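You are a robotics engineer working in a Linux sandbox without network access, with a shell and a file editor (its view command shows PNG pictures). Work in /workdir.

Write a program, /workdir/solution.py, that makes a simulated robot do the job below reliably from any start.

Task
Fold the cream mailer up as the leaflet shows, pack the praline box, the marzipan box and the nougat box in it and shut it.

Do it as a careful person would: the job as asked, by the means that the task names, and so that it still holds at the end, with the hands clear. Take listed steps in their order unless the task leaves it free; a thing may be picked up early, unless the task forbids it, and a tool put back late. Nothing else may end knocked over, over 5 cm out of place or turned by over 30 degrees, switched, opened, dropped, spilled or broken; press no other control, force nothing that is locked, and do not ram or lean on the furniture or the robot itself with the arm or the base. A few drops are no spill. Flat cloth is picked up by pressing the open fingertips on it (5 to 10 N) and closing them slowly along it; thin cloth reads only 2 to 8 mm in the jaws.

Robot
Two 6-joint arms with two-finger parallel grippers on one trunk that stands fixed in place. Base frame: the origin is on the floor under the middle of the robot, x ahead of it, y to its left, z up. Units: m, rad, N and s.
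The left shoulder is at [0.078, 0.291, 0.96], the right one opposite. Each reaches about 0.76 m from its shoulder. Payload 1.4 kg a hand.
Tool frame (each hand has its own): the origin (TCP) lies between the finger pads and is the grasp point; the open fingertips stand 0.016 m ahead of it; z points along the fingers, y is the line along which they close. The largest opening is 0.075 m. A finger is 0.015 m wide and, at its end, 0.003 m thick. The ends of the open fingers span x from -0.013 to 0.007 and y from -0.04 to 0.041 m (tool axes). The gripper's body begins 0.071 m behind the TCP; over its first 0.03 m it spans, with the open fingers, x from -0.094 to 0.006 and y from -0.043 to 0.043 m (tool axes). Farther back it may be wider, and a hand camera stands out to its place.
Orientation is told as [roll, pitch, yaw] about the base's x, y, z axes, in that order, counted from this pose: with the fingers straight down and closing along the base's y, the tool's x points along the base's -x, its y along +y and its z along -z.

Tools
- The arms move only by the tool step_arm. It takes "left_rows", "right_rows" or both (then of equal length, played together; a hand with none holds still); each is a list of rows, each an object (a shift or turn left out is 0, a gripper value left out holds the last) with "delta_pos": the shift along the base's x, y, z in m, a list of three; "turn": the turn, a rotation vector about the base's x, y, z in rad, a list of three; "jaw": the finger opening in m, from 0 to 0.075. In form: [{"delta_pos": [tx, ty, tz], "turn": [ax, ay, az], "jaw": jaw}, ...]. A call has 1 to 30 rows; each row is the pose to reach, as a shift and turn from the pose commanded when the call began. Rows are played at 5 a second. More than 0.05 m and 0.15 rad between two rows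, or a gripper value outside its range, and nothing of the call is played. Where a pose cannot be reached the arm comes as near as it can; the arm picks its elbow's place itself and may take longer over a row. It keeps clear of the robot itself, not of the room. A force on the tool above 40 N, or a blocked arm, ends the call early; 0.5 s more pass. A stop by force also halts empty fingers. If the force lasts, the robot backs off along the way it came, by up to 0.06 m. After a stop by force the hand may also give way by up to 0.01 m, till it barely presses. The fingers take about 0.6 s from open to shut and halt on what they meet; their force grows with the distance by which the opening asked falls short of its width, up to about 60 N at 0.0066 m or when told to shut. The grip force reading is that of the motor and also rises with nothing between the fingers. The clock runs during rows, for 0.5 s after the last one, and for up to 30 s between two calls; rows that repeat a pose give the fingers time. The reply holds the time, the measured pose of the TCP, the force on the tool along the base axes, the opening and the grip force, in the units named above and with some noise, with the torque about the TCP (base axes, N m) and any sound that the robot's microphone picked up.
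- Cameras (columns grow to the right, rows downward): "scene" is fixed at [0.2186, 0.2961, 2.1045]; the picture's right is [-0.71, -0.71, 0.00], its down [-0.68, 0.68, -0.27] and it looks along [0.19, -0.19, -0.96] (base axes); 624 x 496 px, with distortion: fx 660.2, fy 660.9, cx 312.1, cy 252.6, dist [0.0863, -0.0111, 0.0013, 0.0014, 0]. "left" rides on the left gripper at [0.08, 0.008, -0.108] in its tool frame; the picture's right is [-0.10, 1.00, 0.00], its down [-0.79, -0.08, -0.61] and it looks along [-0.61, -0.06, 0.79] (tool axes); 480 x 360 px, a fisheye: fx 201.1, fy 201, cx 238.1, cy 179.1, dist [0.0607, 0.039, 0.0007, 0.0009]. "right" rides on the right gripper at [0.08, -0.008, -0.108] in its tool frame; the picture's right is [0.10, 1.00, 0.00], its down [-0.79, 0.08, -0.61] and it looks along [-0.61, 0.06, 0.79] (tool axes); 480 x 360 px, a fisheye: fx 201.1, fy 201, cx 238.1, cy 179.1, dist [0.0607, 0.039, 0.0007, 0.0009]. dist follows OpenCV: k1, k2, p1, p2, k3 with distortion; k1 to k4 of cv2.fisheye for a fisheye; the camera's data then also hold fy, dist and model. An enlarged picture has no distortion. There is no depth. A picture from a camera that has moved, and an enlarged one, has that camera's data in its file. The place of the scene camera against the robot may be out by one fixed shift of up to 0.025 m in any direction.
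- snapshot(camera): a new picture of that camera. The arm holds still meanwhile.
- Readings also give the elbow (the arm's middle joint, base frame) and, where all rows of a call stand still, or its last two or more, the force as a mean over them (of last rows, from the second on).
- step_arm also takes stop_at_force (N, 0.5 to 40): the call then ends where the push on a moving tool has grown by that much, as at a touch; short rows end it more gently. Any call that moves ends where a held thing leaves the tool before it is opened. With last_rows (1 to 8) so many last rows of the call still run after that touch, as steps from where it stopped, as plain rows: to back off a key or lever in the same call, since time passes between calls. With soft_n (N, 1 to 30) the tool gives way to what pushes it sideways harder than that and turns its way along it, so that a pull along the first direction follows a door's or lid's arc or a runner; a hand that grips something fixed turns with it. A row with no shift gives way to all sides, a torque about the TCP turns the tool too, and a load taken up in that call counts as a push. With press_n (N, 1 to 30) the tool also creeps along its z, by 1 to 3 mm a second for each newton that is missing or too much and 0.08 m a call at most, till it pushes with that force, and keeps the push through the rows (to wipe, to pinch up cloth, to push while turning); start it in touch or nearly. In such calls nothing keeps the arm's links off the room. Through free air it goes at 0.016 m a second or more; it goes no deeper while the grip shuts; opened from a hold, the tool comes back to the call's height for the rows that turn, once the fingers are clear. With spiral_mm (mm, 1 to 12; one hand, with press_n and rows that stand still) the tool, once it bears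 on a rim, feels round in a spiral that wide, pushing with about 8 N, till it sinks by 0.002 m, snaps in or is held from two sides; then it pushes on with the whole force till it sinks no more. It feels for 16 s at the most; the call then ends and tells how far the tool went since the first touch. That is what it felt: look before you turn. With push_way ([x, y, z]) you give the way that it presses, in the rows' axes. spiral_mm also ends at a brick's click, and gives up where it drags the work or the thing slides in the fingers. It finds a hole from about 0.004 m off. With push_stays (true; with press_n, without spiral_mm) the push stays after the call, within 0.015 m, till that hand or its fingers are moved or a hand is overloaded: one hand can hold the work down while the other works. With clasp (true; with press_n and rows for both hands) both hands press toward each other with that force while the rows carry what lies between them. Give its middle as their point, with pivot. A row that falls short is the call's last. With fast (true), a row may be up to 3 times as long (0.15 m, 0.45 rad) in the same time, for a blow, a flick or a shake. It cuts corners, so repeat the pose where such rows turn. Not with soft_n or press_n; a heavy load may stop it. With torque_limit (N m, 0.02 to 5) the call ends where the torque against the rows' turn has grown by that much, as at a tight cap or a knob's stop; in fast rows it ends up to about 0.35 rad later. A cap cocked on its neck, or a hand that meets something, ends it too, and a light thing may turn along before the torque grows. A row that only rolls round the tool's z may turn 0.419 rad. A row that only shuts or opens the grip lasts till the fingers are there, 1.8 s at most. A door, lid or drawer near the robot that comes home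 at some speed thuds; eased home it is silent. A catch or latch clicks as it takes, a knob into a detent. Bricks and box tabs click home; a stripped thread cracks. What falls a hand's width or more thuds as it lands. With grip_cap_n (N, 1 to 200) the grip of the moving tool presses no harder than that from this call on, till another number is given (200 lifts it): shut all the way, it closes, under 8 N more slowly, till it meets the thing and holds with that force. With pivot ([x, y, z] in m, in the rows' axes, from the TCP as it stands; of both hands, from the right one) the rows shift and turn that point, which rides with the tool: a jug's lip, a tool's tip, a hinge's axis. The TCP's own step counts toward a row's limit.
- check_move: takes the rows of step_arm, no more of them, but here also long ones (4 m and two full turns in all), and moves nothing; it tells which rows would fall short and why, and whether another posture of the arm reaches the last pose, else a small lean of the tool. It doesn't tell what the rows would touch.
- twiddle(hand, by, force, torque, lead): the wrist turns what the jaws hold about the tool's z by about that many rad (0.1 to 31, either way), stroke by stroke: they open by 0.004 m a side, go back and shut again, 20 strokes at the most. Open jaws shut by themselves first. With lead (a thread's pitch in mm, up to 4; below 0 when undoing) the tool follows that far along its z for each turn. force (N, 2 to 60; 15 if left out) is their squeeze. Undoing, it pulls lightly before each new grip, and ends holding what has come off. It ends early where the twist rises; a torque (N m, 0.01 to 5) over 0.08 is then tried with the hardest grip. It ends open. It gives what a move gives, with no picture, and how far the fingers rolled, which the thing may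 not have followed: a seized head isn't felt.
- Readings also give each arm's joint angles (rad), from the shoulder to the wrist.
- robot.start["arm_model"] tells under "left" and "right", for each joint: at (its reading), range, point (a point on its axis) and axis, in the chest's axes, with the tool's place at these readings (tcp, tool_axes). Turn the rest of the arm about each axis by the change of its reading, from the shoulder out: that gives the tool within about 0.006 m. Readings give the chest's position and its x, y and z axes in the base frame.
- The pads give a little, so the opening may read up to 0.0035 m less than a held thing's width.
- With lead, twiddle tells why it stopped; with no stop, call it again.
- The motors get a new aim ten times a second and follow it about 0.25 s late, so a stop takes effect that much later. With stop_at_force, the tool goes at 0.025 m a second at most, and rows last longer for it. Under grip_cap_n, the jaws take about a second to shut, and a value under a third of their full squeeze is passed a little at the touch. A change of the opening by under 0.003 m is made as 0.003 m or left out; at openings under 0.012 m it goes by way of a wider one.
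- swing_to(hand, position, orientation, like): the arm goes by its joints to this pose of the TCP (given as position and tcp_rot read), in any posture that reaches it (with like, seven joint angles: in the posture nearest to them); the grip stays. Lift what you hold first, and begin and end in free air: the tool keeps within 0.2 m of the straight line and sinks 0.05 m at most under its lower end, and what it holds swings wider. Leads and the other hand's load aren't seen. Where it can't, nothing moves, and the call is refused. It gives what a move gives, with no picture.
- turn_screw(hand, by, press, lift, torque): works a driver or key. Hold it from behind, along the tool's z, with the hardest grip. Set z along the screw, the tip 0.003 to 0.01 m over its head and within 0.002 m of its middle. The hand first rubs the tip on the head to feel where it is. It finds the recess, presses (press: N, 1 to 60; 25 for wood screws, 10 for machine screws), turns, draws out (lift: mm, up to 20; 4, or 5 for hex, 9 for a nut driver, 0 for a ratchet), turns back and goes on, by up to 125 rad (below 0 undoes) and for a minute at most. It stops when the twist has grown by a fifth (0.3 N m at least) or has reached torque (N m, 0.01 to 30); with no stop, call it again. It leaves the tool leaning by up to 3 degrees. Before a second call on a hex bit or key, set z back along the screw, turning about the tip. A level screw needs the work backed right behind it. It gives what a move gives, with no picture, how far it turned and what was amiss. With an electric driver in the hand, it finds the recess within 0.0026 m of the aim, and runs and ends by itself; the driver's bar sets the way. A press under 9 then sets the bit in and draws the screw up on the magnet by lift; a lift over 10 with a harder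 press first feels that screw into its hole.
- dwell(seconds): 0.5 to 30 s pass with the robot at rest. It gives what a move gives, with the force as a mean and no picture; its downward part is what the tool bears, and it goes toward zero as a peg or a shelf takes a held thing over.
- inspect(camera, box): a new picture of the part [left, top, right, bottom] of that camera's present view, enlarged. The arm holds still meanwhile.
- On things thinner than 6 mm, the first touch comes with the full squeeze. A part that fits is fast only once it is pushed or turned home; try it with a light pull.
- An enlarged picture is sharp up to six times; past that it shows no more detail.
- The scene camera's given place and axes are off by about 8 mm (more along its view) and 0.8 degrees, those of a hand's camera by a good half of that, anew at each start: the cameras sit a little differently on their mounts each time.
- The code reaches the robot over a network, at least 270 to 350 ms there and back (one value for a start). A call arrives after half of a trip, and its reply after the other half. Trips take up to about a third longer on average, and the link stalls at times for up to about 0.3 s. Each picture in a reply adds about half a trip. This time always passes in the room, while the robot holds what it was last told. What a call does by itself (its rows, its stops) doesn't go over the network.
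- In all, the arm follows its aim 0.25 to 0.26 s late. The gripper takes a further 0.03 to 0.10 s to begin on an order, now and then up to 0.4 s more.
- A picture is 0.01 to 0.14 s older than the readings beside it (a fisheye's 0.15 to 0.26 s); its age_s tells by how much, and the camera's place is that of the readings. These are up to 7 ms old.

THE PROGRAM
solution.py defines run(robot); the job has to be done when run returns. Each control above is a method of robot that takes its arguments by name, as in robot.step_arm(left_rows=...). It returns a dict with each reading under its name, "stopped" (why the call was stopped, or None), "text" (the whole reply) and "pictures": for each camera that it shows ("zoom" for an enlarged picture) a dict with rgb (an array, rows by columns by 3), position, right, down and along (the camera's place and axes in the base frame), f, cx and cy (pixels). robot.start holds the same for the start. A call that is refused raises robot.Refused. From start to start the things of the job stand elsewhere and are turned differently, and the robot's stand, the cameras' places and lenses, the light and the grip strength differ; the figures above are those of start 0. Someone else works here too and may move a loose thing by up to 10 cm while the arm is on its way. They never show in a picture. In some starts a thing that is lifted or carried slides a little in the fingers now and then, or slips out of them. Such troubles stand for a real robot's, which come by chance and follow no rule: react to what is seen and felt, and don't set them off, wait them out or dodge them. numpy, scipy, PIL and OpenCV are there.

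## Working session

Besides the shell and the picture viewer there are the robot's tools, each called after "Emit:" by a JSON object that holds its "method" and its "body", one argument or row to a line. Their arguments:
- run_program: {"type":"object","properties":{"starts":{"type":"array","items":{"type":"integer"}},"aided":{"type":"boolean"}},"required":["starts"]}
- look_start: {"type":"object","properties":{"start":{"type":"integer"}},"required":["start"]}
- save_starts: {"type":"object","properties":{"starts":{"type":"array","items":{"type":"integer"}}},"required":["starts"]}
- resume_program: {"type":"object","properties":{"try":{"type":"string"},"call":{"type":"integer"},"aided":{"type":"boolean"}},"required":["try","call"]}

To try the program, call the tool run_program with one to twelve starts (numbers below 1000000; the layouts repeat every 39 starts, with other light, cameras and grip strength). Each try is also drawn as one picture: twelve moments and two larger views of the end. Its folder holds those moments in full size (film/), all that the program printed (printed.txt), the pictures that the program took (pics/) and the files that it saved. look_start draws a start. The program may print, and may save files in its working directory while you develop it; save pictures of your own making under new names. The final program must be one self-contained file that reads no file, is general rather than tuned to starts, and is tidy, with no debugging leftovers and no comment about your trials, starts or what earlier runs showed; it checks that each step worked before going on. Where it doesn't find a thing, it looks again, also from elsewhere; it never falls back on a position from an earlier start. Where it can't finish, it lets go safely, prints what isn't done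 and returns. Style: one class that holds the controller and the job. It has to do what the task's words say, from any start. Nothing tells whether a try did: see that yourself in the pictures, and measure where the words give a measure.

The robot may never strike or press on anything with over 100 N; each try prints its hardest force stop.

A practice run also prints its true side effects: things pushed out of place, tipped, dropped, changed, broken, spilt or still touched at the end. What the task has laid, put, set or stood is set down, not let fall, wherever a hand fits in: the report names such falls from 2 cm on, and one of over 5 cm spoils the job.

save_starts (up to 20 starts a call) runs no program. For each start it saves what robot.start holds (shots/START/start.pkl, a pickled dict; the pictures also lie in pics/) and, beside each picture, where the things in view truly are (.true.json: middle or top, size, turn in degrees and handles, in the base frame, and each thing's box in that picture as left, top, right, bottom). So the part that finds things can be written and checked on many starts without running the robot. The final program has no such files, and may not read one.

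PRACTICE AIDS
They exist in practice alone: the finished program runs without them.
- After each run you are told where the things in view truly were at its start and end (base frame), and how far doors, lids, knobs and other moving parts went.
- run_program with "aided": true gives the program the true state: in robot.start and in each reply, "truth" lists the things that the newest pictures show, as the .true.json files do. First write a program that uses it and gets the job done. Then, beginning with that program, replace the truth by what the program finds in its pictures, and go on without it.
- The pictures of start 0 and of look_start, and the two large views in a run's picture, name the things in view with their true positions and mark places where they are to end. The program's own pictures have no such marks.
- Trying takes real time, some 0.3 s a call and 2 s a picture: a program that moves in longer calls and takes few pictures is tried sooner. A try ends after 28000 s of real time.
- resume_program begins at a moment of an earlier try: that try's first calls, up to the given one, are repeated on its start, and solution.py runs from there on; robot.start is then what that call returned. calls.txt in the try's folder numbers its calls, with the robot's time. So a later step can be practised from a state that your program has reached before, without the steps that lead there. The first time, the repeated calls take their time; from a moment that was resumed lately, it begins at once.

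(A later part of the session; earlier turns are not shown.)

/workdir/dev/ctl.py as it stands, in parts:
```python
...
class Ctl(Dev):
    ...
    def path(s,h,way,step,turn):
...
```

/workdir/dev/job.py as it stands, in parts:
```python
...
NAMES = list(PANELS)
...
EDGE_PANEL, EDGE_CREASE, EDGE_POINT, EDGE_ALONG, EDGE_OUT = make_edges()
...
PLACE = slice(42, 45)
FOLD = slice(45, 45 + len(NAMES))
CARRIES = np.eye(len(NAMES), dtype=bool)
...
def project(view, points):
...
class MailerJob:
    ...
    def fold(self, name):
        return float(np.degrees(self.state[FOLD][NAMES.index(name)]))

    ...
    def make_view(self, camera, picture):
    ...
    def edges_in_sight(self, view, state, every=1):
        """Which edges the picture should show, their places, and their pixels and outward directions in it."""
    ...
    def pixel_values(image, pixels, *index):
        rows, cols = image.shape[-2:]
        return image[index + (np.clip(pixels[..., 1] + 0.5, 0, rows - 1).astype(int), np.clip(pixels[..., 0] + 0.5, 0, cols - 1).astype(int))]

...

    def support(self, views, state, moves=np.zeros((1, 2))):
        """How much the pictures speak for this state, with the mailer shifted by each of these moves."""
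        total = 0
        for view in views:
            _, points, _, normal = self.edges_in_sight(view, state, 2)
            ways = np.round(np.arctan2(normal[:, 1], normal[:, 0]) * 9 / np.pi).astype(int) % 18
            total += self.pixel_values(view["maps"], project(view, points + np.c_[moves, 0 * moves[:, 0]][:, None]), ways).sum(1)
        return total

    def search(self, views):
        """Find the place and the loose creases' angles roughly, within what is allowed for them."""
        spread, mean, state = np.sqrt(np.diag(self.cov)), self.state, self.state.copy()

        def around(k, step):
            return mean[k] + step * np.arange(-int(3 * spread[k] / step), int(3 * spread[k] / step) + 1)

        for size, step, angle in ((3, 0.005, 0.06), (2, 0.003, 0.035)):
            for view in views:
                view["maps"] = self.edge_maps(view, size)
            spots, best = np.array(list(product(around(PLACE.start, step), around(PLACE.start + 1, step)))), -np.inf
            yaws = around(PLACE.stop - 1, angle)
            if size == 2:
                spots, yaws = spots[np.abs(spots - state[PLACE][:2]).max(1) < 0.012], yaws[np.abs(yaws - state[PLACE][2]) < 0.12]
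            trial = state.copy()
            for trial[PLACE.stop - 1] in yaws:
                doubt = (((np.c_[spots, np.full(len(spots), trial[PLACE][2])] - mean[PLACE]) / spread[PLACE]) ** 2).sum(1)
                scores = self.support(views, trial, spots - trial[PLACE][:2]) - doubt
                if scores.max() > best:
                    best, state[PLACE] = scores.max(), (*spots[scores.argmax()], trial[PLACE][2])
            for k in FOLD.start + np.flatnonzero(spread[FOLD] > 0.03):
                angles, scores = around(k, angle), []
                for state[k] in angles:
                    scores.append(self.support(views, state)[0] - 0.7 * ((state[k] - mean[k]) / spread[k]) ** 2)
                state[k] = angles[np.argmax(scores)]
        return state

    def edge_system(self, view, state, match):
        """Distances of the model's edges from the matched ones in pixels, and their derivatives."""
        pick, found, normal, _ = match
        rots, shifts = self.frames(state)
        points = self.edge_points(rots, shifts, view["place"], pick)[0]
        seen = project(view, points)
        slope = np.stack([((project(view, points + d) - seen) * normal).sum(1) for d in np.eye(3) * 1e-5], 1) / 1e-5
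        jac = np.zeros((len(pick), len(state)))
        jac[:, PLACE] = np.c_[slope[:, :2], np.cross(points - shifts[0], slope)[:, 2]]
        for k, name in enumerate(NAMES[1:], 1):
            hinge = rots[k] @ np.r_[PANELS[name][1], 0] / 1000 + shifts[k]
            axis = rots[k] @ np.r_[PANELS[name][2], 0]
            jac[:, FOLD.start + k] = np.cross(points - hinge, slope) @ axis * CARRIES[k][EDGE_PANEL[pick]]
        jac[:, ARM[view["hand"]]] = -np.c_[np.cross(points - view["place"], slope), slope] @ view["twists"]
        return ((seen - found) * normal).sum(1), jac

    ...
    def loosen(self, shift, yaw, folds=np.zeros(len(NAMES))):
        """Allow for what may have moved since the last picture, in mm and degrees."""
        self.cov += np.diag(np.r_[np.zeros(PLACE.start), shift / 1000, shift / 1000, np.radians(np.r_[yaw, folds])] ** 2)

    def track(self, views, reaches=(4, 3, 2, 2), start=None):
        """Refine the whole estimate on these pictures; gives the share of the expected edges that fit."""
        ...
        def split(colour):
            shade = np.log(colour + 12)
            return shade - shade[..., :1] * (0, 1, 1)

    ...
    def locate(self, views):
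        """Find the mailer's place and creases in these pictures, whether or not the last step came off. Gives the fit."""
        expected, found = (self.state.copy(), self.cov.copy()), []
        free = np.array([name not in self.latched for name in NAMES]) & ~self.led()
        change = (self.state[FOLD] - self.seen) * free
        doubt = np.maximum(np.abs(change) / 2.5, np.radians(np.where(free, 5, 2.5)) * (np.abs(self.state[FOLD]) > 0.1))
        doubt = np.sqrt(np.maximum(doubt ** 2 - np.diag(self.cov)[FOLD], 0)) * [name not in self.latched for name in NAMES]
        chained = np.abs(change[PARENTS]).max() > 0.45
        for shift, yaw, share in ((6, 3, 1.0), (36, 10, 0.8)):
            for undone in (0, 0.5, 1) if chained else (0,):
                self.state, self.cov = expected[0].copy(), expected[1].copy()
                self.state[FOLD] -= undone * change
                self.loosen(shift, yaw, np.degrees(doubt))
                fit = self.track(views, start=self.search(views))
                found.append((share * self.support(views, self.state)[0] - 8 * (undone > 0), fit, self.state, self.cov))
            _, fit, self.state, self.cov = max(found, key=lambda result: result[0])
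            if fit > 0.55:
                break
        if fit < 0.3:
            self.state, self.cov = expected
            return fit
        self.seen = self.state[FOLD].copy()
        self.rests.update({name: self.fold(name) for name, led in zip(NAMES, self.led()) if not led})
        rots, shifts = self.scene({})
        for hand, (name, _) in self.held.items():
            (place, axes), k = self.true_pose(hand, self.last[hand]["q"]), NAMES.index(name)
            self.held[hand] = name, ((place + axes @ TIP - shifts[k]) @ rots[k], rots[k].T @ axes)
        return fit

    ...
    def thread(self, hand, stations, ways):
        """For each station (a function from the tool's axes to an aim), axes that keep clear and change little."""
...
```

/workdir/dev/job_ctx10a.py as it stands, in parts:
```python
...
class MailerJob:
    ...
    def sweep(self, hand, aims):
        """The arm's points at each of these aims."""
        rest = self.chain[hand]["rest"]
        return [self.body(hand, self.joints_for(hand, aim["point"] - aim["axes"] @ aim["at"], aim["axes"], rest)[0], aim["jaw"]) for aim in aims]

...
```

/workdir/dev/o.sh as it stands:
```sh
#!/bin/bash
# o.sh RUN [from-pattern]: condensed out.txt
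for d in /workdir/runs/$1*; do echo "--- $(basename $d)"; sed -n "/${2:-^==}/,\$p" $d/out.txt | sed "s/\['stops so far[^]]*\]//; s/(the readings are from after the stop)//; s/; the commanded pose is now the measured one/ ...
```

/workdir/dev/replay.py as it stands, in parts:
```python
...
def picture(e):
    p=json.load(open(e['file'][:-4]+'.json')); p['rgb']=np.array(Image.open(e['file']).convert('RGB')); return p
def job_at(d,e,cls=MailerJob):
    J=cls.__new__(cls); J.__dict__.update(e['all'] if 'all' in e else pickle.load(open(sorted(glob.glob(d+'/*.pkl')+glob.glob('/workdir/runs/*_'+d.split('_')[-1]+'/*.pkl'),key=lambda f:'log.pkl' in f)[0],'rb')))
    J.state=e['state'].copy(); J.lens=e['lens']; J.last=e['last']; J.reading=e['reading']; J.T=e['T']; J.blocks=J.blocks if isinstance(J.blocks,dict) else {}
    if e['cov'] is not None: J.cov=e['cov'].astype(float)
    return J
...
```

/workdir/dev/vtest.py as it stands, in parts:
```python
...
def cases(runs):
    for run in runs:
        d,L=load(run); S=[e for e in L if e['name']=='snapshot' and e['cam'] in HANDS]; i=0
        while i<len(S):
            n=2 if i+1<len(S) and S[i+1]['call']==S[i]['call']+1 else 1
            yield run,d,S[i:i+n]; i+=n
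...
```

```bash
cd /workdir; dev/o.sh 058_start19 "folding the right" 2>/dev/null | cut -c1-200 | head -24; python3 dev/log.py 058_start19 150 166 r 2>&1 | cut -c1-220 | head -30
```

```text
--- 058_start19
== #123 378s folding the right side
side [418.4 206.8 -91.4] (-5, -22) [ -43.3 -101.8 0. ] [0.6 0.8 0. ]
#125 l fit78 426,203,-92 e-9,1,1 FW60+1 LBE-21+0 BW82-0 LLW-5+5 L-23+0 RBE-21+0?
#130 r fit85 425,204,-91 e-6,1,-0 FW87+1 LBE-21-1 BW82-0 LLW-5+5 L-24-1 RBE-21+0?
#132 r fit66 425,204,-91 e-9,7,-0 FW87-0 LBE-21-1 BW82-1 LLW-5+5? L-24+0? RBE-21-0?
#137 peak 156 425s r=50,-36,33 e=1,-1,-2 r=1 F=-0.5,-0.6,-0.5 w=0 | 426,204,-91 FW=88 LBE=-21 RFE=162 BW=82 LLW=-5? L=-24? RBE=-21 RLW=-3?
#140 r fit74 426,204,-91 e-6,4,1 FW88-1 LBE-21-1 RFE86-7? BW82-1 LLW-5+5? L-24+1? RBE-21+1
#146 peak 156 455s r=53,41,37 e=3,4,-1 r=1 F=-0.4,0.5,-0.4 w=0 | 426,204,-91 FW=88 LBE=-21? RFE=86 BW=74 LLW=-5? L=-24 RBE=156 RLW=-3
#149 r fit86 426,204,-91 e-5,2,0 FW88+1 LBE-21-1 RFE86-2 BW74+0 LLW-5+5 L-24-1 RBE85-2
#159 peak 90,88,72 496s r=59,-2,34 e=-5,3,11 r=1 F=0.8,0.9,-4.6 w=35 | 426,206,-91 FW=88 LBE=-19? RFE=89 BW=78 ROW=88 LLW=-5? RWT=66 RIW=83 L=-24? RBE=89 RLW=-3
#165 peak 514s r=81,-14,62 e=-0,-6,-4 r=1 F=1.1,0.4,-17.7 w=0 | 426,206,-91 FW=88 LBE=-19? RFE=86 BW=81 ROW=53 LLW=-5? RWT=40 RIW=77 L=-24 RBE=96 RLW=-3
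#168 r fit86 426,206,-91 e-5,2,0 FW88+1 LBE-19-1 RFE86-1 BW81-0 ROW51-1? LLW-5+5 RWT36-13? RIW65+12 L-24-0 RBE85-2?
#173 lr fit67 430,208,-93 e-6,2,0 FW62+18? LBE-19+0? RFE86-2 BW81+0? ROW51-1 LLW-5+5 RWT36-18 RIW65+17 L-24-1 RBE85+2
== #173 535s folding the right side
side [423.8 210.4 -92.6] (-15, -22) [ -43.3 -101.8 0. ] [0.6 0.8 0. ]
#175 l fit71 430,208,-93 e-5,2,0 FW62+20 LBE-19+2 RFE86-0 BW81+1 ROW51-2? LLW-5+5 RWT36-20? RIW65+18 L-24-0 RBE85+2?
Setback in folding the right side: the left hand does not have the front.
#185 lr fit73 428,209,-92 e-6,2,-0 FW56+20? LBE-19-0? RFE86+1 BW80+1? ROW51-0 LLW-5+5 RWT36-23 RIW65+21 L-24-3 RBE85+3
== #185 563s folding the right side
side [421.7 210.9 -92.1] (-5, -22) [ -43.3 -101.8 0. ] [0.6 0.8 0. ]
#187 l fit62 428,209,-92 e-7,1,-0 FW56+8 LBE-19-1 RFE86+0 BW80+0 ROW51+0? LLW-5+5 RWT36-23? RIW65+21 L-24+0 RBE85+4?
#192 r fit84 429,209,-92 e-8,4,0 FW88+1 LBE-19-0 RFE86-0 BW78-0 ROW50+1? LLW-5+5? RWT36-25? RIW65+22 L-24-0 RBE85+4
#194 r fit84 429,209,-92 e-9,4,0 FW88+1 LBE-19-0 RFE86+0 BW78+0 ROW50+0? LLW-5+5? RWT36-25? RIW65+23 L-24-1 RBE85+4
150  r=156,-20,246 e=1,3,2 F=2,-0,2 ft=-0,0,2 w=75  424,205,-92 tilt7 LOW=3 LWT=4 FW=88 LBE=-19 RFE=86 BW=78 LLW=-5 L=-24 RBE=85 RLW=-3
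151  r=249,-8,60 e=1,-3,-4 F=0,-0,-0 ft=0,0,-1 w=0  424,205,-92 tilt7 LOW=3 LWT=4 FW=88 LBE=-19 RFE=86 BW=78 LLW=-5 L=-24 RBE=85 RLW=-3
152  r=227,-3,41 e=-1,2,1 F=-3,2,-3 ft=-1,1,-1 w=0  424,205,-92 tilt7 LOW=3 LWT=4 FW=88 LBE=-19 RFE=86 BW=78 LLW=-5 L=-24 RBE=85 RLW=-3
153  r=227,-3,40 e=-1,2,1 F=-2,1,-2 ft=-1,1,-2 w=0  424,205,-92 tilt7 LOW=3 LWT=4 FW=88 LBE=-19 RFE=86 BW=78 LLW=-5 L=-24 RBE=85 RLW=-3
154  r=227,-3,40 e=-1,2,0 F=-2,0,-2 ft=-0,-0,-2 w=0  424,205,-92 tilt7 LOW=3 LWT=4 FW=88 LBE=-19 RFE=86 BW=78 LLW=-5 L=-24 RBE=85 RLW=-3
155  r=228,-6,37 e=1,-1,-2 F=-2,0,-1 ft=-0,0,-0 w=0  424,205,-92 tilt7 LOW=3 LWT=4 FW=88 LBE=-19 RFE=86 BW=78 LLW=-5 L=-24 RBE=85 RLW=-3
156  r=205,-8,35 e=4,-3,-1 F=-5,2,-4 ft=-2,3,-2 w=0  425,206,-92 tilt7 LOW=3 LWT=4 FW=88 LBE=-19 RFE=86 BW=78 ROW=3 LLW=-5 L=-24 RBE=85 RLW=-3
157  r=202,-3,32 e=1,2,0 F=-3,1,-2 ft=-1,2,-0 w=0  426,207,-91 FW=88 LBE=-19 RFE=86 BW=78 ROW=12 LLW=-5 RWT=7 RIW=6 L=-24 RBE=85 RLW=-3
158  r=59,-5,109 e=-3,0,4 F=-3,1,-3 ft=-1,-1,-1 w=50  426,207,-91 FW=88 LBE=-19 RFE=90 BW=78 ROW=90 LLW=-5 RWT=25 RIW=14 L=-24 RBE=90 RLW=-3
159  r=59,-2,34 e=-5,3,11 F=1,0,-4 ft=-4,3,-3 w=35  426,206,-91 FW=88 LBE=-19 RFE=89 BW=78 ROW=88 LLW=-5 RWT=66 RIW=83 L=-24 RBE=89 RLW=-3
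160  r=84,-29,83 e=2,1,-1 F=0,-1,3 ft=9,-6,0 w=28  426,206,-91 FW=88 LBE=-19 RFE=86 BW=80 ROW=59 LLW=-5 RWT=38 RIW=69 L=-24 RBE=85 RLW=-3
161  r=84,-28,84 e=2,2,-1 F=-0,-1,3 ft=-1,1,1 w=28  426,206,-91 FW=88 LBE=-19 RFE=86 BW=80 ROW=57 LLW=-5 RWT=38 RIW=69 L=-24 RBE=85 RLW=-3
162  r=80,-8,106 e=-1,-0,-1 F=-0,0,-1 ft=-3,5,-0 w=0  426,206,-91 FW=88 LBE=-19 RFE=86 BW=80 ROW=51 LLW=-5 RWT=36 RIW=65 L=-24 RBE=85 RLW=-3
163  r=81,-9,79 e=-0,-1,3 F=-1,0,-3 ft=0,1,-2 w=0  426,206,-91 FW=88 LBE=-19 RFE=86 BW=80 ROW=50 LLW=-5 RWT=38 RIW=72 L=-24 RBE=85 RLW=-3
164  r=81,-9,76 e=-0,-0,0 F=-1,0,-3 ft=-1,1,-1 w=0  426,206,-91 FW=88 LBE=-19 RFE=86 BW=80 ROW=50 LLW=-5 RWT=38 RIW=73 L=-24 RBE=85 RLW=-3
165  r=81,-14,62 e=-0,-6,-4 F=-0,1,-21 ft=1,1,-20 w=0  426,206,-91 FW=88 LBE=-19 RFE=86 BW=81 ROW=53 LLW=-5 RWT=40 RIW=77 L=-24 RBE=96 RLW=-3
166  r=80,-15,111 e=-1,-1,-1 F=1,-0,3 ft=0,-1,1 w=0  426,206,-91 FW=88 LBE=-19 RFE=86 BW=81 ROW=51 LLW=-5 RWT=36 RIW=65 L=-24 RBE=85 RLW=-3
```

```bash
cd /workdir; sed -n 96,124p dev/job.py; ls -d runs/04[5-8]*; python3 dev/log.py 047 222 236 r 2>&1 | cut -c1-200 | head -30
```

```text
def make_panels():
    """The blank in mm, u to the right and v toward the lid: parent, hinge point, hinge axis, outline."""
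    def whole(half):
        return half + [(-u, v) for u, v in half[::-1]]

    notch = [(11 * cosd(a), -117.8 + 11 * sind(a)) for a in (0, 30, 60)]
    tuck = [(73.5, 221.2), (73.5, 258.4), (71.8, 266.6), (67, 273.9), (59.6, 278.8), (51.3, 280.4)]
    ear = [(85, 57.8), (133.1, 57.8), (137.2, 62), (137.2, 100), (111.7, 114.3), (85, 115.6)]
    outer = [(88.3, 54.3), (95, 56), (153, 56), (153, -56), (95, -56), (88.3, -54.3)]
    top = [(151.3, 52), (158.1, 52), (158.1, -52), (151.3, -52)]
    inner = [(158.1, 51.6), (221.7, 48.6), (221.7, -48.6), (158.1, -51.6)]
    wing = [(77, 120.6), (85.7, 121.8), (95, 125.2), (105.2, 131.6), (115.6, 141.5), (125, 153),
            (132.9, 165.3), (132.9, 197.3), (77, 217.3)]
    panels = {
        "floor": (None, (0, 0), (1, 0), whole([(88.3, -54), (88.3, 54)])),
        "front": ("floor", (0, -54), (-1, 0), whole([(86.7, -54), (86.7, -117.8)] + notch)),
        "back": ("floor", (0, 54), (1, 0), whole([(86.7, 54), (86.7, 118)])),
        "lid": ("back", (0, 117.4), (1, 0), whole([(78.7, 117.4), (78.7, 222.8)])),
        "tuck": ("lid", (0, 221.2), (1, 0), whole(tuck)),
    }
    for s, side in ((1, "right"), (-1, "left")):
        for name, parent, hinge, outline, flip in (
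                ("front ear", "front", 85, ear, -1), ("back ear", "back", 85, ear, 1),
                ("outer", "floor", 88.3, outer, 1), ("top", side + " outer", 151.3, top, 1),
                ("inner", side + " top", 158.1, inner, 1), ("wing", "lid", 77, wing, 1)):
            panels[side + " " + name] = (parent, (s * hinge, 0), (0, -s), [(s * u, flip * v) for u, v in outline])
    return panels


runs/045_start12
runs/046_start12
runs/047_start12
runs/048_start12
222  r=85,-1,72 e=2,-1,-2 F=-1,-0,-2 ft=-4,3,0 w=0  429,202,-90 FW=88 RFE=90 ROW=90 LFE=-11 RWT=79 RIW=100 BW=83 RBE=90 LBE=-37 L=-31
223  r=84,-1,71 e=1,-1,-3 F=-1,-0,-1 ft=-4,4,1 w=0  429,202,-90 FW=88 RFE=90 ROW=90 LFE=-11 RWT=79 RIW=100 BW=83 RBE=90 LBE=-37 L=-31
224  r=84,-1,69 e=1,-1,3 F=-2,1,-8 ft=-3,0,-8 w=0  429,202,-90 FW=88 RFE=90 ROW=90 LFE=-11 RWT=80 RIW=99 BW=88 RBE=90 LBE=-37 L=-31
225  r=84,-1,68 e=1,-1,2 F=-2,1,-12 ft=1,-2,-12 w=0  429,202,-90 FW=88 RFE=90 ROW=90 LFE=-11 RWT=80 RIW=99 BW=88 RBE=90 LBE=-37 L=-31
226  r=84,-2,66 e=1,-2,0 F=-1,1,-17 ft=-0,-0,-17 w=0  429,202,-90 FW=88 RFE=90 ROW=90 LFE=-11 RWT=82 RIW=98 BW=88 RBE=90 LBE=-37 L=-31
227  r=86,-4,61 e=3,-4,-5 F=-1,1,-24 ft=1,-2,-24 w=0  429,202,-90 FW=88 RFE=90 ROW=90 LFE=-11 RWT=94 RIW=86 BW=88 RBE=90 LBE=-37 L=-31
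230  r=85,-0,98 e=2,0,-2 F=-0,-0,-1 ft=-4,4,1 w=0  429,202,-90 FW=88 RFE=90 ROW=90 LFE=-11 RWT=93 RIW=86 BW=88 RBE=90 LBE=-37 L=-31
231  r=192,-27,119 e=1,1,-1 F=1,-1,3 ft=3,-3,0 w=75  429,202,-90 FW=88 RFE=90 ROW=90 LFE=-11 RWT=93 RIW=86 BW=88 RBE=90 LBE=-37 L=-31
```

```bash
cd /workdir; python3 dev/log.py 047 205 221 r 2>&1 | cut -c1-200 | sed 's/LFE=-11//; s/LBE=-37 L=-31//; s/ft=[^ ]* //' | head -30; python3 dev/log.py 048 270 292 l 2>&1 | cut -c1-200 | sed 's/ft=[^ ]* //; s/RFE=[^ ]* //; s/ROW=[^ ]* //; s/RWT=[^ ]* //;s/RIW=[^ ]* //;s/RBE=[^ ]* //' | head -30; sed -n 151,166p dev/job.py
```

```text
219  r=87,-0,100 e=3,-0,-0 F=-1,0,-1 w=0  429,202,-90 FW=88 RFE=90 ROW=90  RWT=71 RIW=108 BW=83 RBE=90 
220  r=84,2,73 e=1,2,-1 F=-1,0,-3 w=0  429,202,-90 FW=88 RFE=90 ROW=90  RWT=71 RIW=108 BW=83 RBE=90 
221  r=83,1,71 e=0,1,-3 F=-1,-0,-2 w=0  429,202,-90 FW=88 RFE=90 ROW=90  RWT=79 RIW=100 BW=83 RBE=90 
270  l=-124,12,60 e=2,-2,-4 F=-3,-0,4 w=0  372,135,-90 FW=88 LFE=83 BW=88 LBE=87 L=-31
271  l=-190,-30,117 e=-1,2,-3 F=-1,-1,3 w=75  372,135,-90 FW=88 LFE=83 BW=88 LBE=87 L=-31
273  l=-191,-30,117 e=-1,2,-3 F=-1,-1,3 w=75  372,133,-90 tilt10 FW=88 LFE=83 BW=88 LBE=87 L=-31
274  l=-248,-15,62 e=-0,-0,-2 F=-0,0,0 w=0  372,133,-90 tilt10 FW=88 LFE=83 BW=88 LBE=87 L=-31
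275  l=-229,-15,41 e=-1,-0,1 F=3,1,-2 w=0  372,133,-90 tilt10 FW=88 LFE=83 BW=88 LBE=87 L=-31
276  l=-198,-17,34 e=2,-2,-3 F=-0,1,2 w=0  372,133,-90 tilt10 FW=88 LFE=83 BW=88 LBE=87 L=-31
277  l=-201,-15,33 e=1,0,1 F=0,0,0 w=0  373,132,-91 FW=89 LFE=83 LOW=13 BW=88 LWT=7 LBE=87 LIW=7 L=-31
278  l=-61,-17,106 e=0,-2,1 F=2,0,-1 w=50  373,132,-91 FW=89 LFE=90 LOW=90 BW=88 LWT=25 LBE=90 LIW=13 L=-31
279  l=-50,-17,95 e=0,-2,0 F=1,0,-1 w=55  373,132,-91 FW=89 LFE=90 LOW=90 BW=88 LWT=45 LBE=90 LIW=13 L=-31
280  l=-65,-16,23 e=-1,-1,-0 F=-1,0,-3 w=35  373,132,-91 FW=89 LFE=89 LOW=89 BW=88 LWT=98 LBE=89 LIW=62 L=-31
281  l=-85,-15,22 e=-0,-0,9 F=1,3,-12 w=8  374,134,-90 FW=88 LFE=90 LOW=90 BW=88 LWT=73 LBE=90 LIW=108 L=-31
282  l=-85,-15,21 e=-0,-0,10 F=1,3,-20 w=8  374,134,-90 FW=88 LFE=90 LOW=90 BW=88 LWT=73 LBE=90 LIW=108 L=-31
283  l=-85,-15,22 e=0,0,10 F=1,2,-9 w=8  374,134,-90 FW=88 LFE=90 LOW=90 BW=88 LWT=73 LBE=90 LIW=108 L=-31
284  l=-82,-14,13 e=0,1,1 F=0,0,-1 w=28  374,134,-90 FW=88 LFE=90 LOW=90 BW=88 LWT=76 LBE=90 LIW=104 L=-31
285  l=-83,-41,83 e=-1,-1,-2 F=-0,-1,5 w=28  374,134,-90 FW=88 LFE=90 LOW=90 BW=88 LWT=76 LBE=90 LIW=103 L=-31
286  l=-83,-8,103 e=1,-0,-2 F=-0,0,1 w=24  374,134,-90 FW=88 LFE=90 LOW=90 BW=88 LWT=77 LBE=90 LIW=102 L=-31
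287  l=-83,-8,76 e=1,-0,-0 F=0,-0,-1 w=24  374,134,-90 FW=88 LFE=90 LOW=90 BW=88 LWT=77 LBE=90 LIW=102 L=-31
288  l=-89,-14,66 e=-5,-6,-1 F=2,1,-22 w=24  374,134,-90 FW=88 LFE=90 LOW=90 BW=88 LWT=82 LBE=90 LIW=98 L=-31
289  l=-86,-9,102 e=-2,-1,-3 F=-1,-0,4 w=24  374,134,-90 FW=88 LFE=90 LOW=90 BW=88 LWT=82 LBE=90 LIW=98 L=-31
290  l=-85,-9,102 e=-1,-1,-3 F=-1,-0,4 w=24  374,134,-90 FW=89 LFE=90 LOW=90 BW=88 LWT=82 LBE=90 LIW=98 L=-31
291  l=-190,-34,118 e=-0,-2,-2 F=-0,-0,3 w=75  374,134,-90 FW=89 LFE=90 LOW=90 BW=89 LWT=82 LBE=90 LIW=98 L=-31
292  l=-190,-34,118 e=-0,-2,-2 F=-0,-0,3 w=75  374,134,-90 FW=89 LFE=90 LOW=90 BW=89 LWT=82 LBE=90 LIW=98 L=-31
def make_hand():
    """Points on the shut hand in its own axes, and the side to which each moves as the fingers open."""
    points = []
    for z in (16, 11, 5, -1, -8, -15, -23, -32, -42, -53):
        back = np.interp(z, (-54, -49, -40, -21, 16), (-96, -75, -57, -39, -7))
        thick = np.interp(z, (-64, -40, -11, 16), (24, 18.6, 6.6, 2))
        points += [(x, s * y, z, s) for x in np.linspace(back, 6.5, 3 + int(-back / 11)) for s in (1, -1) for y in (0, thick)]
    points += [(x, y, z, 0) for x in np.linspace(-96, 6, 8) for y in np.linspace(-46, 46, 7) for z in (-60, -72, -85)
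               if z != -72 or abs(y) == 46 or x in (-96, 6)]
    points += [(-44 + 29 * cosd(a), 29 * sind(a), z, 0) for a in range(0, 360, 45) for z in range(-100, -170, -16)]
    points += [(x, 0, -125, 0) for x in range(-10, 70, 12)]
    points += [(85 + x, y, -115 + z, 0) for x, y, z in product((-18, 0, 18), (-22, 0, 22), (-18, 0, 18))]
    points = np.array(points)
    return points[:, :3] / 1000, np.outer(points[:, 3], (0, 0.5, 0))
```

```bash
cd /workdir
cp dev/job.py dev/job_ctx13.py; sed -n 584,657p dev/job.py; sed -n 186,212p dev/job.py; cat dev/vtest.py | head -40
```

```text
    def edge_points(self, rots, shifts, eye, pick=slice(None)):
        """The edges of the faces that the eye sees and the outsides of the creases, with their directions along and outward."""
        rot, crease = rots[EDGE_PANEL[pick]], EDGE_CREASE[pick]
        points, along, out = (np.einsum("nij,nj->ni", rot, a[pick]) for a in (EDGE_POINT, EDGE_ALONG, EDGE_OUT))
        points += shifts[EDGE_PANEL[pick]]
        face = rot[:, :, 2] * np.sign(np.einsum("ni,ni->n", rot[:, :, 2], eye - points))[:, None]
        bend = out - np.einsum("nij,nj->ni", rots[PARENTS[EDGE_PANEL[pick]]], EDGE_OUT[pick])
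        sharp = np.linalg.norm(bend, axis=1) > 0.6
        face[crease] = out[crease] = unit(bend[crease] + 1e-9)
        return points + HALF_CARD * face, along, out, sharp | ~crease

    @staticmethod
    def crossings(rots, shifts, eye, points):
        """For each panel and point, how far along the line from the eye to the point the panel is met."""
        origin = np.einsum("kji,kj->ki", rots, eye - shifts)[:, None]
        rays = np.einsum("kji,nj->kni", rots, points - eye)
        far = -origin[..., 2] / np.where(np.abs(rays[..., 2]) < 1e-9, 1e-9, rays[..., 2])
        inside = covered(MASKS, origin[..., :2] + far[..., None] * rays[..., :2], np.arange(len(rots))[:, None])
        return np.where(inside & (far > 0), far, np.inf)

    def edges_in_sight(self, view, state, every=1):
        """Which edges the picture should show, their places, and their pixels and outward directions in it."""
        rots, shifts = self.frames(state)
        pick = np.arange(0, len(EDGE_PANEL), every)
        points, along, out, real = self.edge_points(rots, shifts, view["place"], pick)
        met = self.crossings(rots, shifts, view["place"], points)
        cut = np.flatnonzero(~EDGE_CREASE[pick])
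        met[EDGE_PANEL[pick[cut]], cut] = np.inf
        seen = project(view, points)
        tangent = project(view, points + 0.001 * along) - seen
        normal = unit(tangent[:, ::-1] * (1, -1))
        side = ((project(view, points + 0.001 * out) - seen) * normal).sum(1)
        good = real & (met.min(0) > 0.998) & ((np.abs(side) > 0.06) | EDGE_CREASE[pick])
        normal[side < 0] *= -1
        return pick[good], points[good], seen[good], normal[good]

    @staticmethod
    def pixel_values(image, pixels, *index):
        rows, cols = image.shape[-2:]
        return image[index + (np.clip(pixels[..., 1] + 0.5, 0, rows - 1).astype(int), np.clip(pixels[..., 0] + 0.5, 0, cols - 1).astype(int))]

    def match_edges(self, view, state, reach):
        """The pixels at which the expected edges are found, along their normals, and how many were looked for."""
        pick, _, seen, normal = self.edges_in_sight(view, state)
        free = self.pixel_values(view["free"], seen) > 0
        pick, seen, normal = pick[free], seen[free], normal[free]
        if len(pick) == 0:
            return pick, seen, normal, 0
        steps = np.arange(-reach - 2, reach + 2.1, 0.5)
        pixels = seen[:, None] + steps[:, None] * normal[:, None]
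        line = sum(sample(view["smooth"], pixels + d * normal[:, None, ::-1] * (1, -1)) for d in (-1.2, 0, 1.2)) / 3
        blue, steps, index = line[..., 2], steps[2:-2], np.arange(len(pick))
        drop = blue[:, :-4] - blue[:, 4:]
        strength = np.maximum(drop, -0.5 * drop) / (np.maximum(blue[:, :-4], blue[:, 4:]) + 15) * self.pixel_values(view["free"], pixels[:, 2:-2])
        best = np.clip(np.argmax(strength * np.exp(-0.5 * (steps / (reach + 1)) ** 2), 1), 1, len(steps) - 2)
        drop *= np.sign(drop[index, best])[:, None]
        for _ in range(2):
            best = np.clip(best + np.argmax([drop[index, best + d] for d in (-1, 0, 1)], 0) - 1, 1, len(steps) - 2)
        a, b, c = (drop[index, best + d] for d in (-1, 0, 1))
        offset = steps[best] + 0.5 * np.clip(0.5 * (a - c) / np.minimum(a - 2 * b + c, -1e-3), -1, 1)
        good = strength[index, best] > 0.07
        return pick[good], (seen + offset[:, None] * normal)[good], normal[good], len(pick)

    @staticmethod
    def edge_maps(view, spread):
        """By the direction out of the card and by pixel, how much speaks for an edge within so many pixels."""
        shade, maps = np.log(cv2.GaussianBlur(view["smooth"][..., 2], (0, 0), 0.6) + 15), []
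        across, down = (cv2.Sobel(shade, cv2.CV_32F, dx, 1 - dx) / 4 for dx in (1, 0))
        for angle in range(0, 360, 20):
            drop, slant = -across * cosd(angle) - down * sind(angle), np.abs(across * sind(angle) - down * cosd(angle))
            edge = np.float32(np.clip((np.maximum(drop, -0.5 * drop) - 0.8 * slant - 0.03) / 0.22, 0, 1) * view["free"])
            edge = cv2.GaussianBlur(cv2.dilate(edge, cv2.getStructuringElement(cv2.MORPH_ELLIPSE, (2 * spread + 1,) * 2)), (0, 0), spread / 2)
            maps.append((edge - 0.6 * cv2.blur(edge, (41, 41)) - 0.1) * view["free"])
        return np.array(maps)
SLOTS = [[(a * u, b * v) for u, v in ((80.6, 17), (85.6, 17), (85.6, 40.2), (80.6, 40.2))]
         for a in (1, -1) for b in (1, -1)]
HINGES = np.array([np.r_[PANELS[name][1], 0] / 1000 for name in NAMES])
AXES = np.array([np.r_[PANELS[name][2], 0.0] for name in NAMES])
SPRING = np.array([2.4e-3 * np.ptp(np.array(PANELS[name][3]) @ PANELS[name][2]) for name in NAMES])
MASKS = np.array([raster([PANELS[name][3]]) for name in NAMES])
BLANK = raster([PANELS[name][3] for name in NAMES], SLOTS)
GAPS = np.array([np.uint8(np.minimum(cv2.distanceTransform(1 - mask, cv2.DIST_L2, 5), 255)) for mask in MASKS])
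HAND, HAND_SIDE = make_hand()
BALL = unit(np.array([p for p in np.ndindex(3, 3, 3) if p.count(1) in (0, 2)]) - 1.0)
FROM_TIP = np.r_[(TIP[2] - HAND[:, 2]) * 1000, np.full(8 * len(BALL), 1e3), np.full(2 * len(BALL), -1)]
PLATFORM = (np.array([-0.1, 0.0, 0.5]), 0.0, np.array([0.262, 0.6, 0.367]))
EDGE_PANEL, EDGE_CREASE, EDGE_POINT, EDGE_ALONG, EDGE_OUT = make_edges()
PARENTS = np.array([0] + [NAMES.index(PANELS[name][0]) for name in NAMES[1:]])

# What is estimated: each arm's errors (joint offsets, shift and tilt of its base, twist of its camera,
# and the small turn and shift that differ from pose to pose), the mailer's place and each crease's angle.
ARM = {"left": slice(0, 21), "right": slice(21, 42)}
ARM_SPREAD = np.array([0.012, 0.02, 0.02, 0.05, 0.02, 0.06] + [0.007] * 3 + [0.012] * 3 + [0.004] * 3
                      + [0.003] * 3 + [0.001] * 3)
PLACE = slice(42, 45)
FOLD = slice(45, 45 + len(NAMES))
CARRIES = np.eye(len(NAMES), dtype=bool)
for child in range(len(NAMES) - 1, 0, -1):
    CARRIES[PARENTS[child]] |= CARRIES[child]


import sys; sys.path.insert(0,'/workdir/dev')
from replay import *
import time
def cases(runs):
    for run in runs:
        d,L=load(run); S=[e for e in L if e['name']=='snapshot' and e['cam'] in HANDS]; i=0
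        while i<len(S):
            n=2 if i+1<len(S) and S[i+1]['call']==S[i]['call']+1 else 1
            yield run,d,S[i:i+n]; i+=n
def truth_state(J,T):
    st=J.state.copy(); m=T['cream mailer']; st[PLACE]=*m['centre'][:2],np.radians(m['yaw'])
    for n,t in T.items():
        if 'now' in t: st[FOLD.start+NAMES.index(jobname(n))]=np.radians(t['now'])
    return st
if __name__=='__main__':
    rng=np.random.default_rng(0); ims=[]; show=sys.argv[2].split(',') if len(sys.argv)>2 else []
    for run,d,es in cases(sys.argv[1].split(',')):
        e=es[-1]; J=job_at(d,e); T=e['T']
        if T['cream mailer']['tilt']: continue
        ts=truth_state(J,T); J.state=ts.copy(); cov=J.cov.copy(); J.cov[PLACE.start:]=0; J.cov[:,PLACE.start:]=0
        ang=np.degrees(ts[FOLD]); sd={n:(8 if abs(a)>5 and not any(p in n for p in SIDE) else 1) for n,a in zip(NAMES[1:],ang[1:])}
        for h in HANDS:
            if J.fold(h+' outer')>80: sd.update({h+p:1 for p in EARS}|{'front':1,'back':1})
        sd['floor']=.01; J.loosen(8,4,sd); J.state[PLACE.start:]+=rng.normal(size=3+len(NAMES))*np.sqrt(np.diag(J.cov))[PLACE.start:]
        V=[J.make_view(x['cam'],picture(x)) for x in es]; t=time.time(); fit=J.track(V,start=J.search(V)); err=J.state-ts; sdv=np.degrees(np.sqrt(np.diag(J.cov)))
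        print(run,e['call'],''.join(x['cam'][0] for x in es),f'{time.time()-t:.1f}s fit {fit:.2f} place',g(err[PLACE]*[1000,1000,57.3]),' '.join(f'{short(n)}{ang[k]:.0f}{np.degrees(err[FOLD][k]):+.0f}'+('?' if sdv[FOLD][k]>3 else '') for k,n in enumerate(NAMES) if sd[n]>1))
        if str(e['call']) in show: ims+=[overlay(J,v,2,title=f"{run}/{e['call']}") for v in V]
    if ims: sheet(ims,2,760)
```

```bash
cd /workdir; cat > /tmp/ed.py <<'E'
import re
def sub(old,new,count=1,path='/workdir/dev/job.py'):
    s=open(path).read(); assert s.count(old)>=1,('missing',old[:70]); assert count==0 or s.count(old)==count,(s.count(old),old[:70]); open(path,'w').write(s.replace(old,new))
def func(name,new,path='/workdir/dev/job.py'):
    s=open(path).read(); m=re.search(r'(    @staticmethod\n)?    def '+name+r'\(.*?\n(?=\n    (def |@|# ----)|\n\n|\Z)',s,re.S); assert m,name
    open(path,'w').write(s[:m.start()]+(new.strip('\n')+'\n' if new else '')+s[m.end()+(0 if new else 1):])
E
cp /tmp/ed.py dev/ed.py; cat > /tmp/e1.py <<'E'
import sys; sys.path.insert(0,'/workdir/dev')
from ed import *
func('support','''
    def support(self, views, state, moves=np.zeros((1, 2))):
        """How much the pictures speak for each panel in this state, with the mailer shifted by each of these moves."""
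        total = 0
        for view in views:
            pick, points, _, normal = self.edges_in_sight(view, state, 2)
            ways = np.round(np.arctan2(normal[:, 1], normal[:, 0]) * 9 / np.pi).astype(int) % 18
            pixels = project(view, points + np.c_[moves, 0 * moves[:, 0]][:, None])
            total += self.pixel_values(view["maps"], pixels, ways) @ np.eye(len(NAMES))[EDGE_PANEL[pick]]
        return total
''')
sub("scores = self.support(views, trial, spots - trial[PLACE][:2]) - doubt","scores = self.support(views, trial, spots - trial[PLACE][:2]).sum(1) - doubt")
sub("scores.append(self.support(views, state)[0] - 0.7","scores.append(self.support(views, state).sum() - 0.7")
sub("found.append((share * self.support(views, self.state)[0] - 8","found.append((share * self.support(views, self.state).sum() - 8")
sub('''    def edge_system(self''','''    def sweep(self, views, free):
        """Try all angles for the free creases whose panels are not seen where they should be. Gives whether one lies elsewhere."""
        angles, changed = np.radians(np.arange(-72, 170, 4)), False
        for k in np.flatnonzero(free[1:]) + 1:
            now, state, scores = self.support(views, self.state)[0], self.state.copy(), []
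            if now[k] < 1.5 and now[CARRIES[k]].sum() < 4 and now[k] != 0:
                for state[FOLD.start + k] in angles:
                    scores.append(self.support(views, state).sum())
                if 1: print('   sweep',NAMES[k],round(now[k],1),round(now[CARRIES[k]].sum(),1),round(now.sum()),round(self.fold(NAMES[k])),'->',round(np.degrees(angles[np.argmax(scores)])),round(max(scores)-now.sum(),1))
                if max(scores) > now.sum() + 7:
                    self.state[FOLD.start + k], changed = angles[np.argmax(scores)], True
                    self.loosen(0, 0, 5 * CARRIES[k] * free)
        return changed

    def edge_system(self''')
sub('''        if fit < 0.3:
            self.state, self.cov = expected
            return fit
''','''        if fit < 0.3:
            self.state, self.cov = expected
            return fit
        if self.sweep(views, free):
            fit = self.track(views)
''')
E
python3 /tmp/e1.py; cat > dev/ltest.py <<'E'
"""re-run locate on logged pictures with the logged prior: ltest.py RUNS [calls]"""
import sys; sys.path.insert(0,'/workdir/dev')
from replay import *
import vtest
calls=[int(c) for c in sys.argv[2].split(',')] if len(sys.argv)>2 else None
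for run,d,es in vtest.cases(sys.argv[1].split(',')):
    e=es[-1]
    if calls and e['call'] not in calls or 'seen' not in e['all'] or not e['tag']: continue
    J=job_at(d,e,X); J.cov=e['all']['cov'].copy(); t=time.time()
    J.locate([J.make_view(x['cam'],picture(x)) for x in es])
E
OMP_NUM_THREADS=1 python3 dev/ltest.py 058_start12 2>&1 | cut -c1-150 | awk '/sweep/{printf "%s;",$0; next}{print ""; printf "%s",$0}' | sed 's/   sweep//g' | cut -c1-330
```

```text
#50 lr fit94 373,193,-103 e-5,2,-0
#54 r fit98 373,193,-103 e-3,0,-0
#64 r fit94 373,194,-103 e-4,1,-0 RLW32-2
#74 lr fit93 373,194,-103 e-5,3,-0 RLW49-3
#78 r fit93 375,194,-103 e-5,-0,-0 RLW49+2
#90 lr fit92 375,194,-103 e-6,3,-0 RLW49-2
#95 r fit86 378,193,-103 e-6,-0,-0 RLW49-1
#111 l fit73 408,201,-90 e-5,1,-0 BW78+7 RBE-8-4 LBE-8-12 L-19-11
#122 lr fit85 408,194,-87 e-4,3,0 FW23-1? BW79+2? RBE-8-1 LBE-8-1 L-19-3
#126 l fit79 410,195,-87 e-4,2,-0 FW23-0 BW79-0 RBE-8-2 LBE-8+0? L-19-1
#140 lr fit83 414,198,-88 e-4,3,1 FW63-3? BW76+1? RBE-8-1 LBE-8-1 L-19-2 tuck 1.0 1.0 109 0 -> 136 0.2; left wing 0.8 0.8 109 0 -> -60 1.5;
#143 l fit72 414,198,-88 e-6,2,1 FW63+4 BW76+0 RBE-8-2 LBE-8-1? L-19-1
#152 lr fit83 416,141,-89 e-4,3,-0 FW65-0? BW75+1? RBE-8-2 LBE-8-1 L-19-1 right front ear -0.5 -0.5 108 0 -> -12 1.6; right wing -2.6 -2.6 108 -2 -> 60 7.5;
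#154 l fit71 416,141,-89 e-4,1,-0 FW65+0 BW75-1 RBE-8-1? LBE-8-1 L-19+1 RLW3+57 left front ear 1.3 1.3 187 0 -> -8 2.1;
#160 r fit91 417,141,-89 e-4,3,-0 FW88+0 BW75+0 RBE-8-0? LBE-8-2 L-19-1 left front ear 0.6 0.6 148 0 -> 152 7.6;
#162 r fit68 417,141,-89 e-8,8,-0 FW88-0 LFE1+152 BW75-1 RBE-8-0? LBE-8-1 L-19+1? left wing 0.8 0.8 80 0 -> 4 10.4;
#171 r fit63 417,141,-90 e-6,4,1 FW88-1 RFE88-9? BW75-0 RBE-8-0 LBE-8-1 L-19+0? right wing -1.9 -1.9 160 -1 -> 56 17.5;
#182 r fit82 418,150,-88 e-6,4,1 FW89+0 RFE88-6 BW82-1 RBE43-1? LBE-8-1 L-22+1 RLW59-2
#190 lr fit66 422,150,-89 e-4,4,0 FW65+16? RFE88-7 BW80+0? RBE43-2 LBE-8-1 L-21-1 RLW59-61 front -1.9 3.6 58 83 -> 64 24.7; right wing -0.8 -0.8 82 -1 -> 60 12.6;
#192 l fit74 422,150,-89 e-3,2,-0 FW65-0 RFE88-5 BW80-1 RBE43-3? LBE-8-1 L-21+1 RLW59-2
#202 lr fit72 421,150,-89 e-4,3,0 FW58+23? RFE88-7 BW80+0? RBE43-2 LBE-8-1 L-21-1 RLW59-61 right wing -1.3 -1.3 62 -1 -> 60 13.1;
#204 l fit63 421,150,-89 e-4,2,0 FW58+13 RFE88-6 BW80-1 RBE43-3? LBE-8-2 L-21+1 RLW59-2 right wing -0.6 -0.6 145 -1 -> 56 15.8;
#212 r fit82 428,151,-89 e-3,2,0 FW86+0 RFE88-6 BW77-1 RBE43-2 LBE-8-1 L-21+0 RLW59-2? right wing 0.2 0.2 91 -1 -> -16 2.0;
#214 r fit59 428,151,-89 e-5,5,-0 FW86-1 RFE88-8 BW77-1 RBE43-3 LBE-8-1 L-21-3? RLW59-61 right back ear -0.0 -0.0 146 66 -> 56 7.7; right wing -0.5 -0.5 154 -1 -> 56 16.4;
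#222 r fit79 428,151,-89 e-3,2,-0 FW87+0 RFE88-5 BW64+0 RBE69-10 LBE-8-1 L-21-1 RLW59-2? right back ear 0.0 0.0 140 66 -> 72 7.8; right wing -0.2 -0.2 148 -1 -> 60 16.1;
#238 r fit79 426,154,-88 e-3,2,-0 FW87+0 RFE88-5 BW63-0 RBE74-3 LBE-6-1 L-21-0 RLW59-2?
#243 lr fit73 428,156,-89 e-4,4,-0 FW65+18? RFE88-7 BW64+1? RBE74-3 LBE-6-1 L-21-1? RLW59-61
#247 lr fit77 428,156,-89 e-5,4,0 FW65+1? RFE88-3 BW64+0? RBE74-3 LBE-6-1 L-21-0? RLW59-61
```

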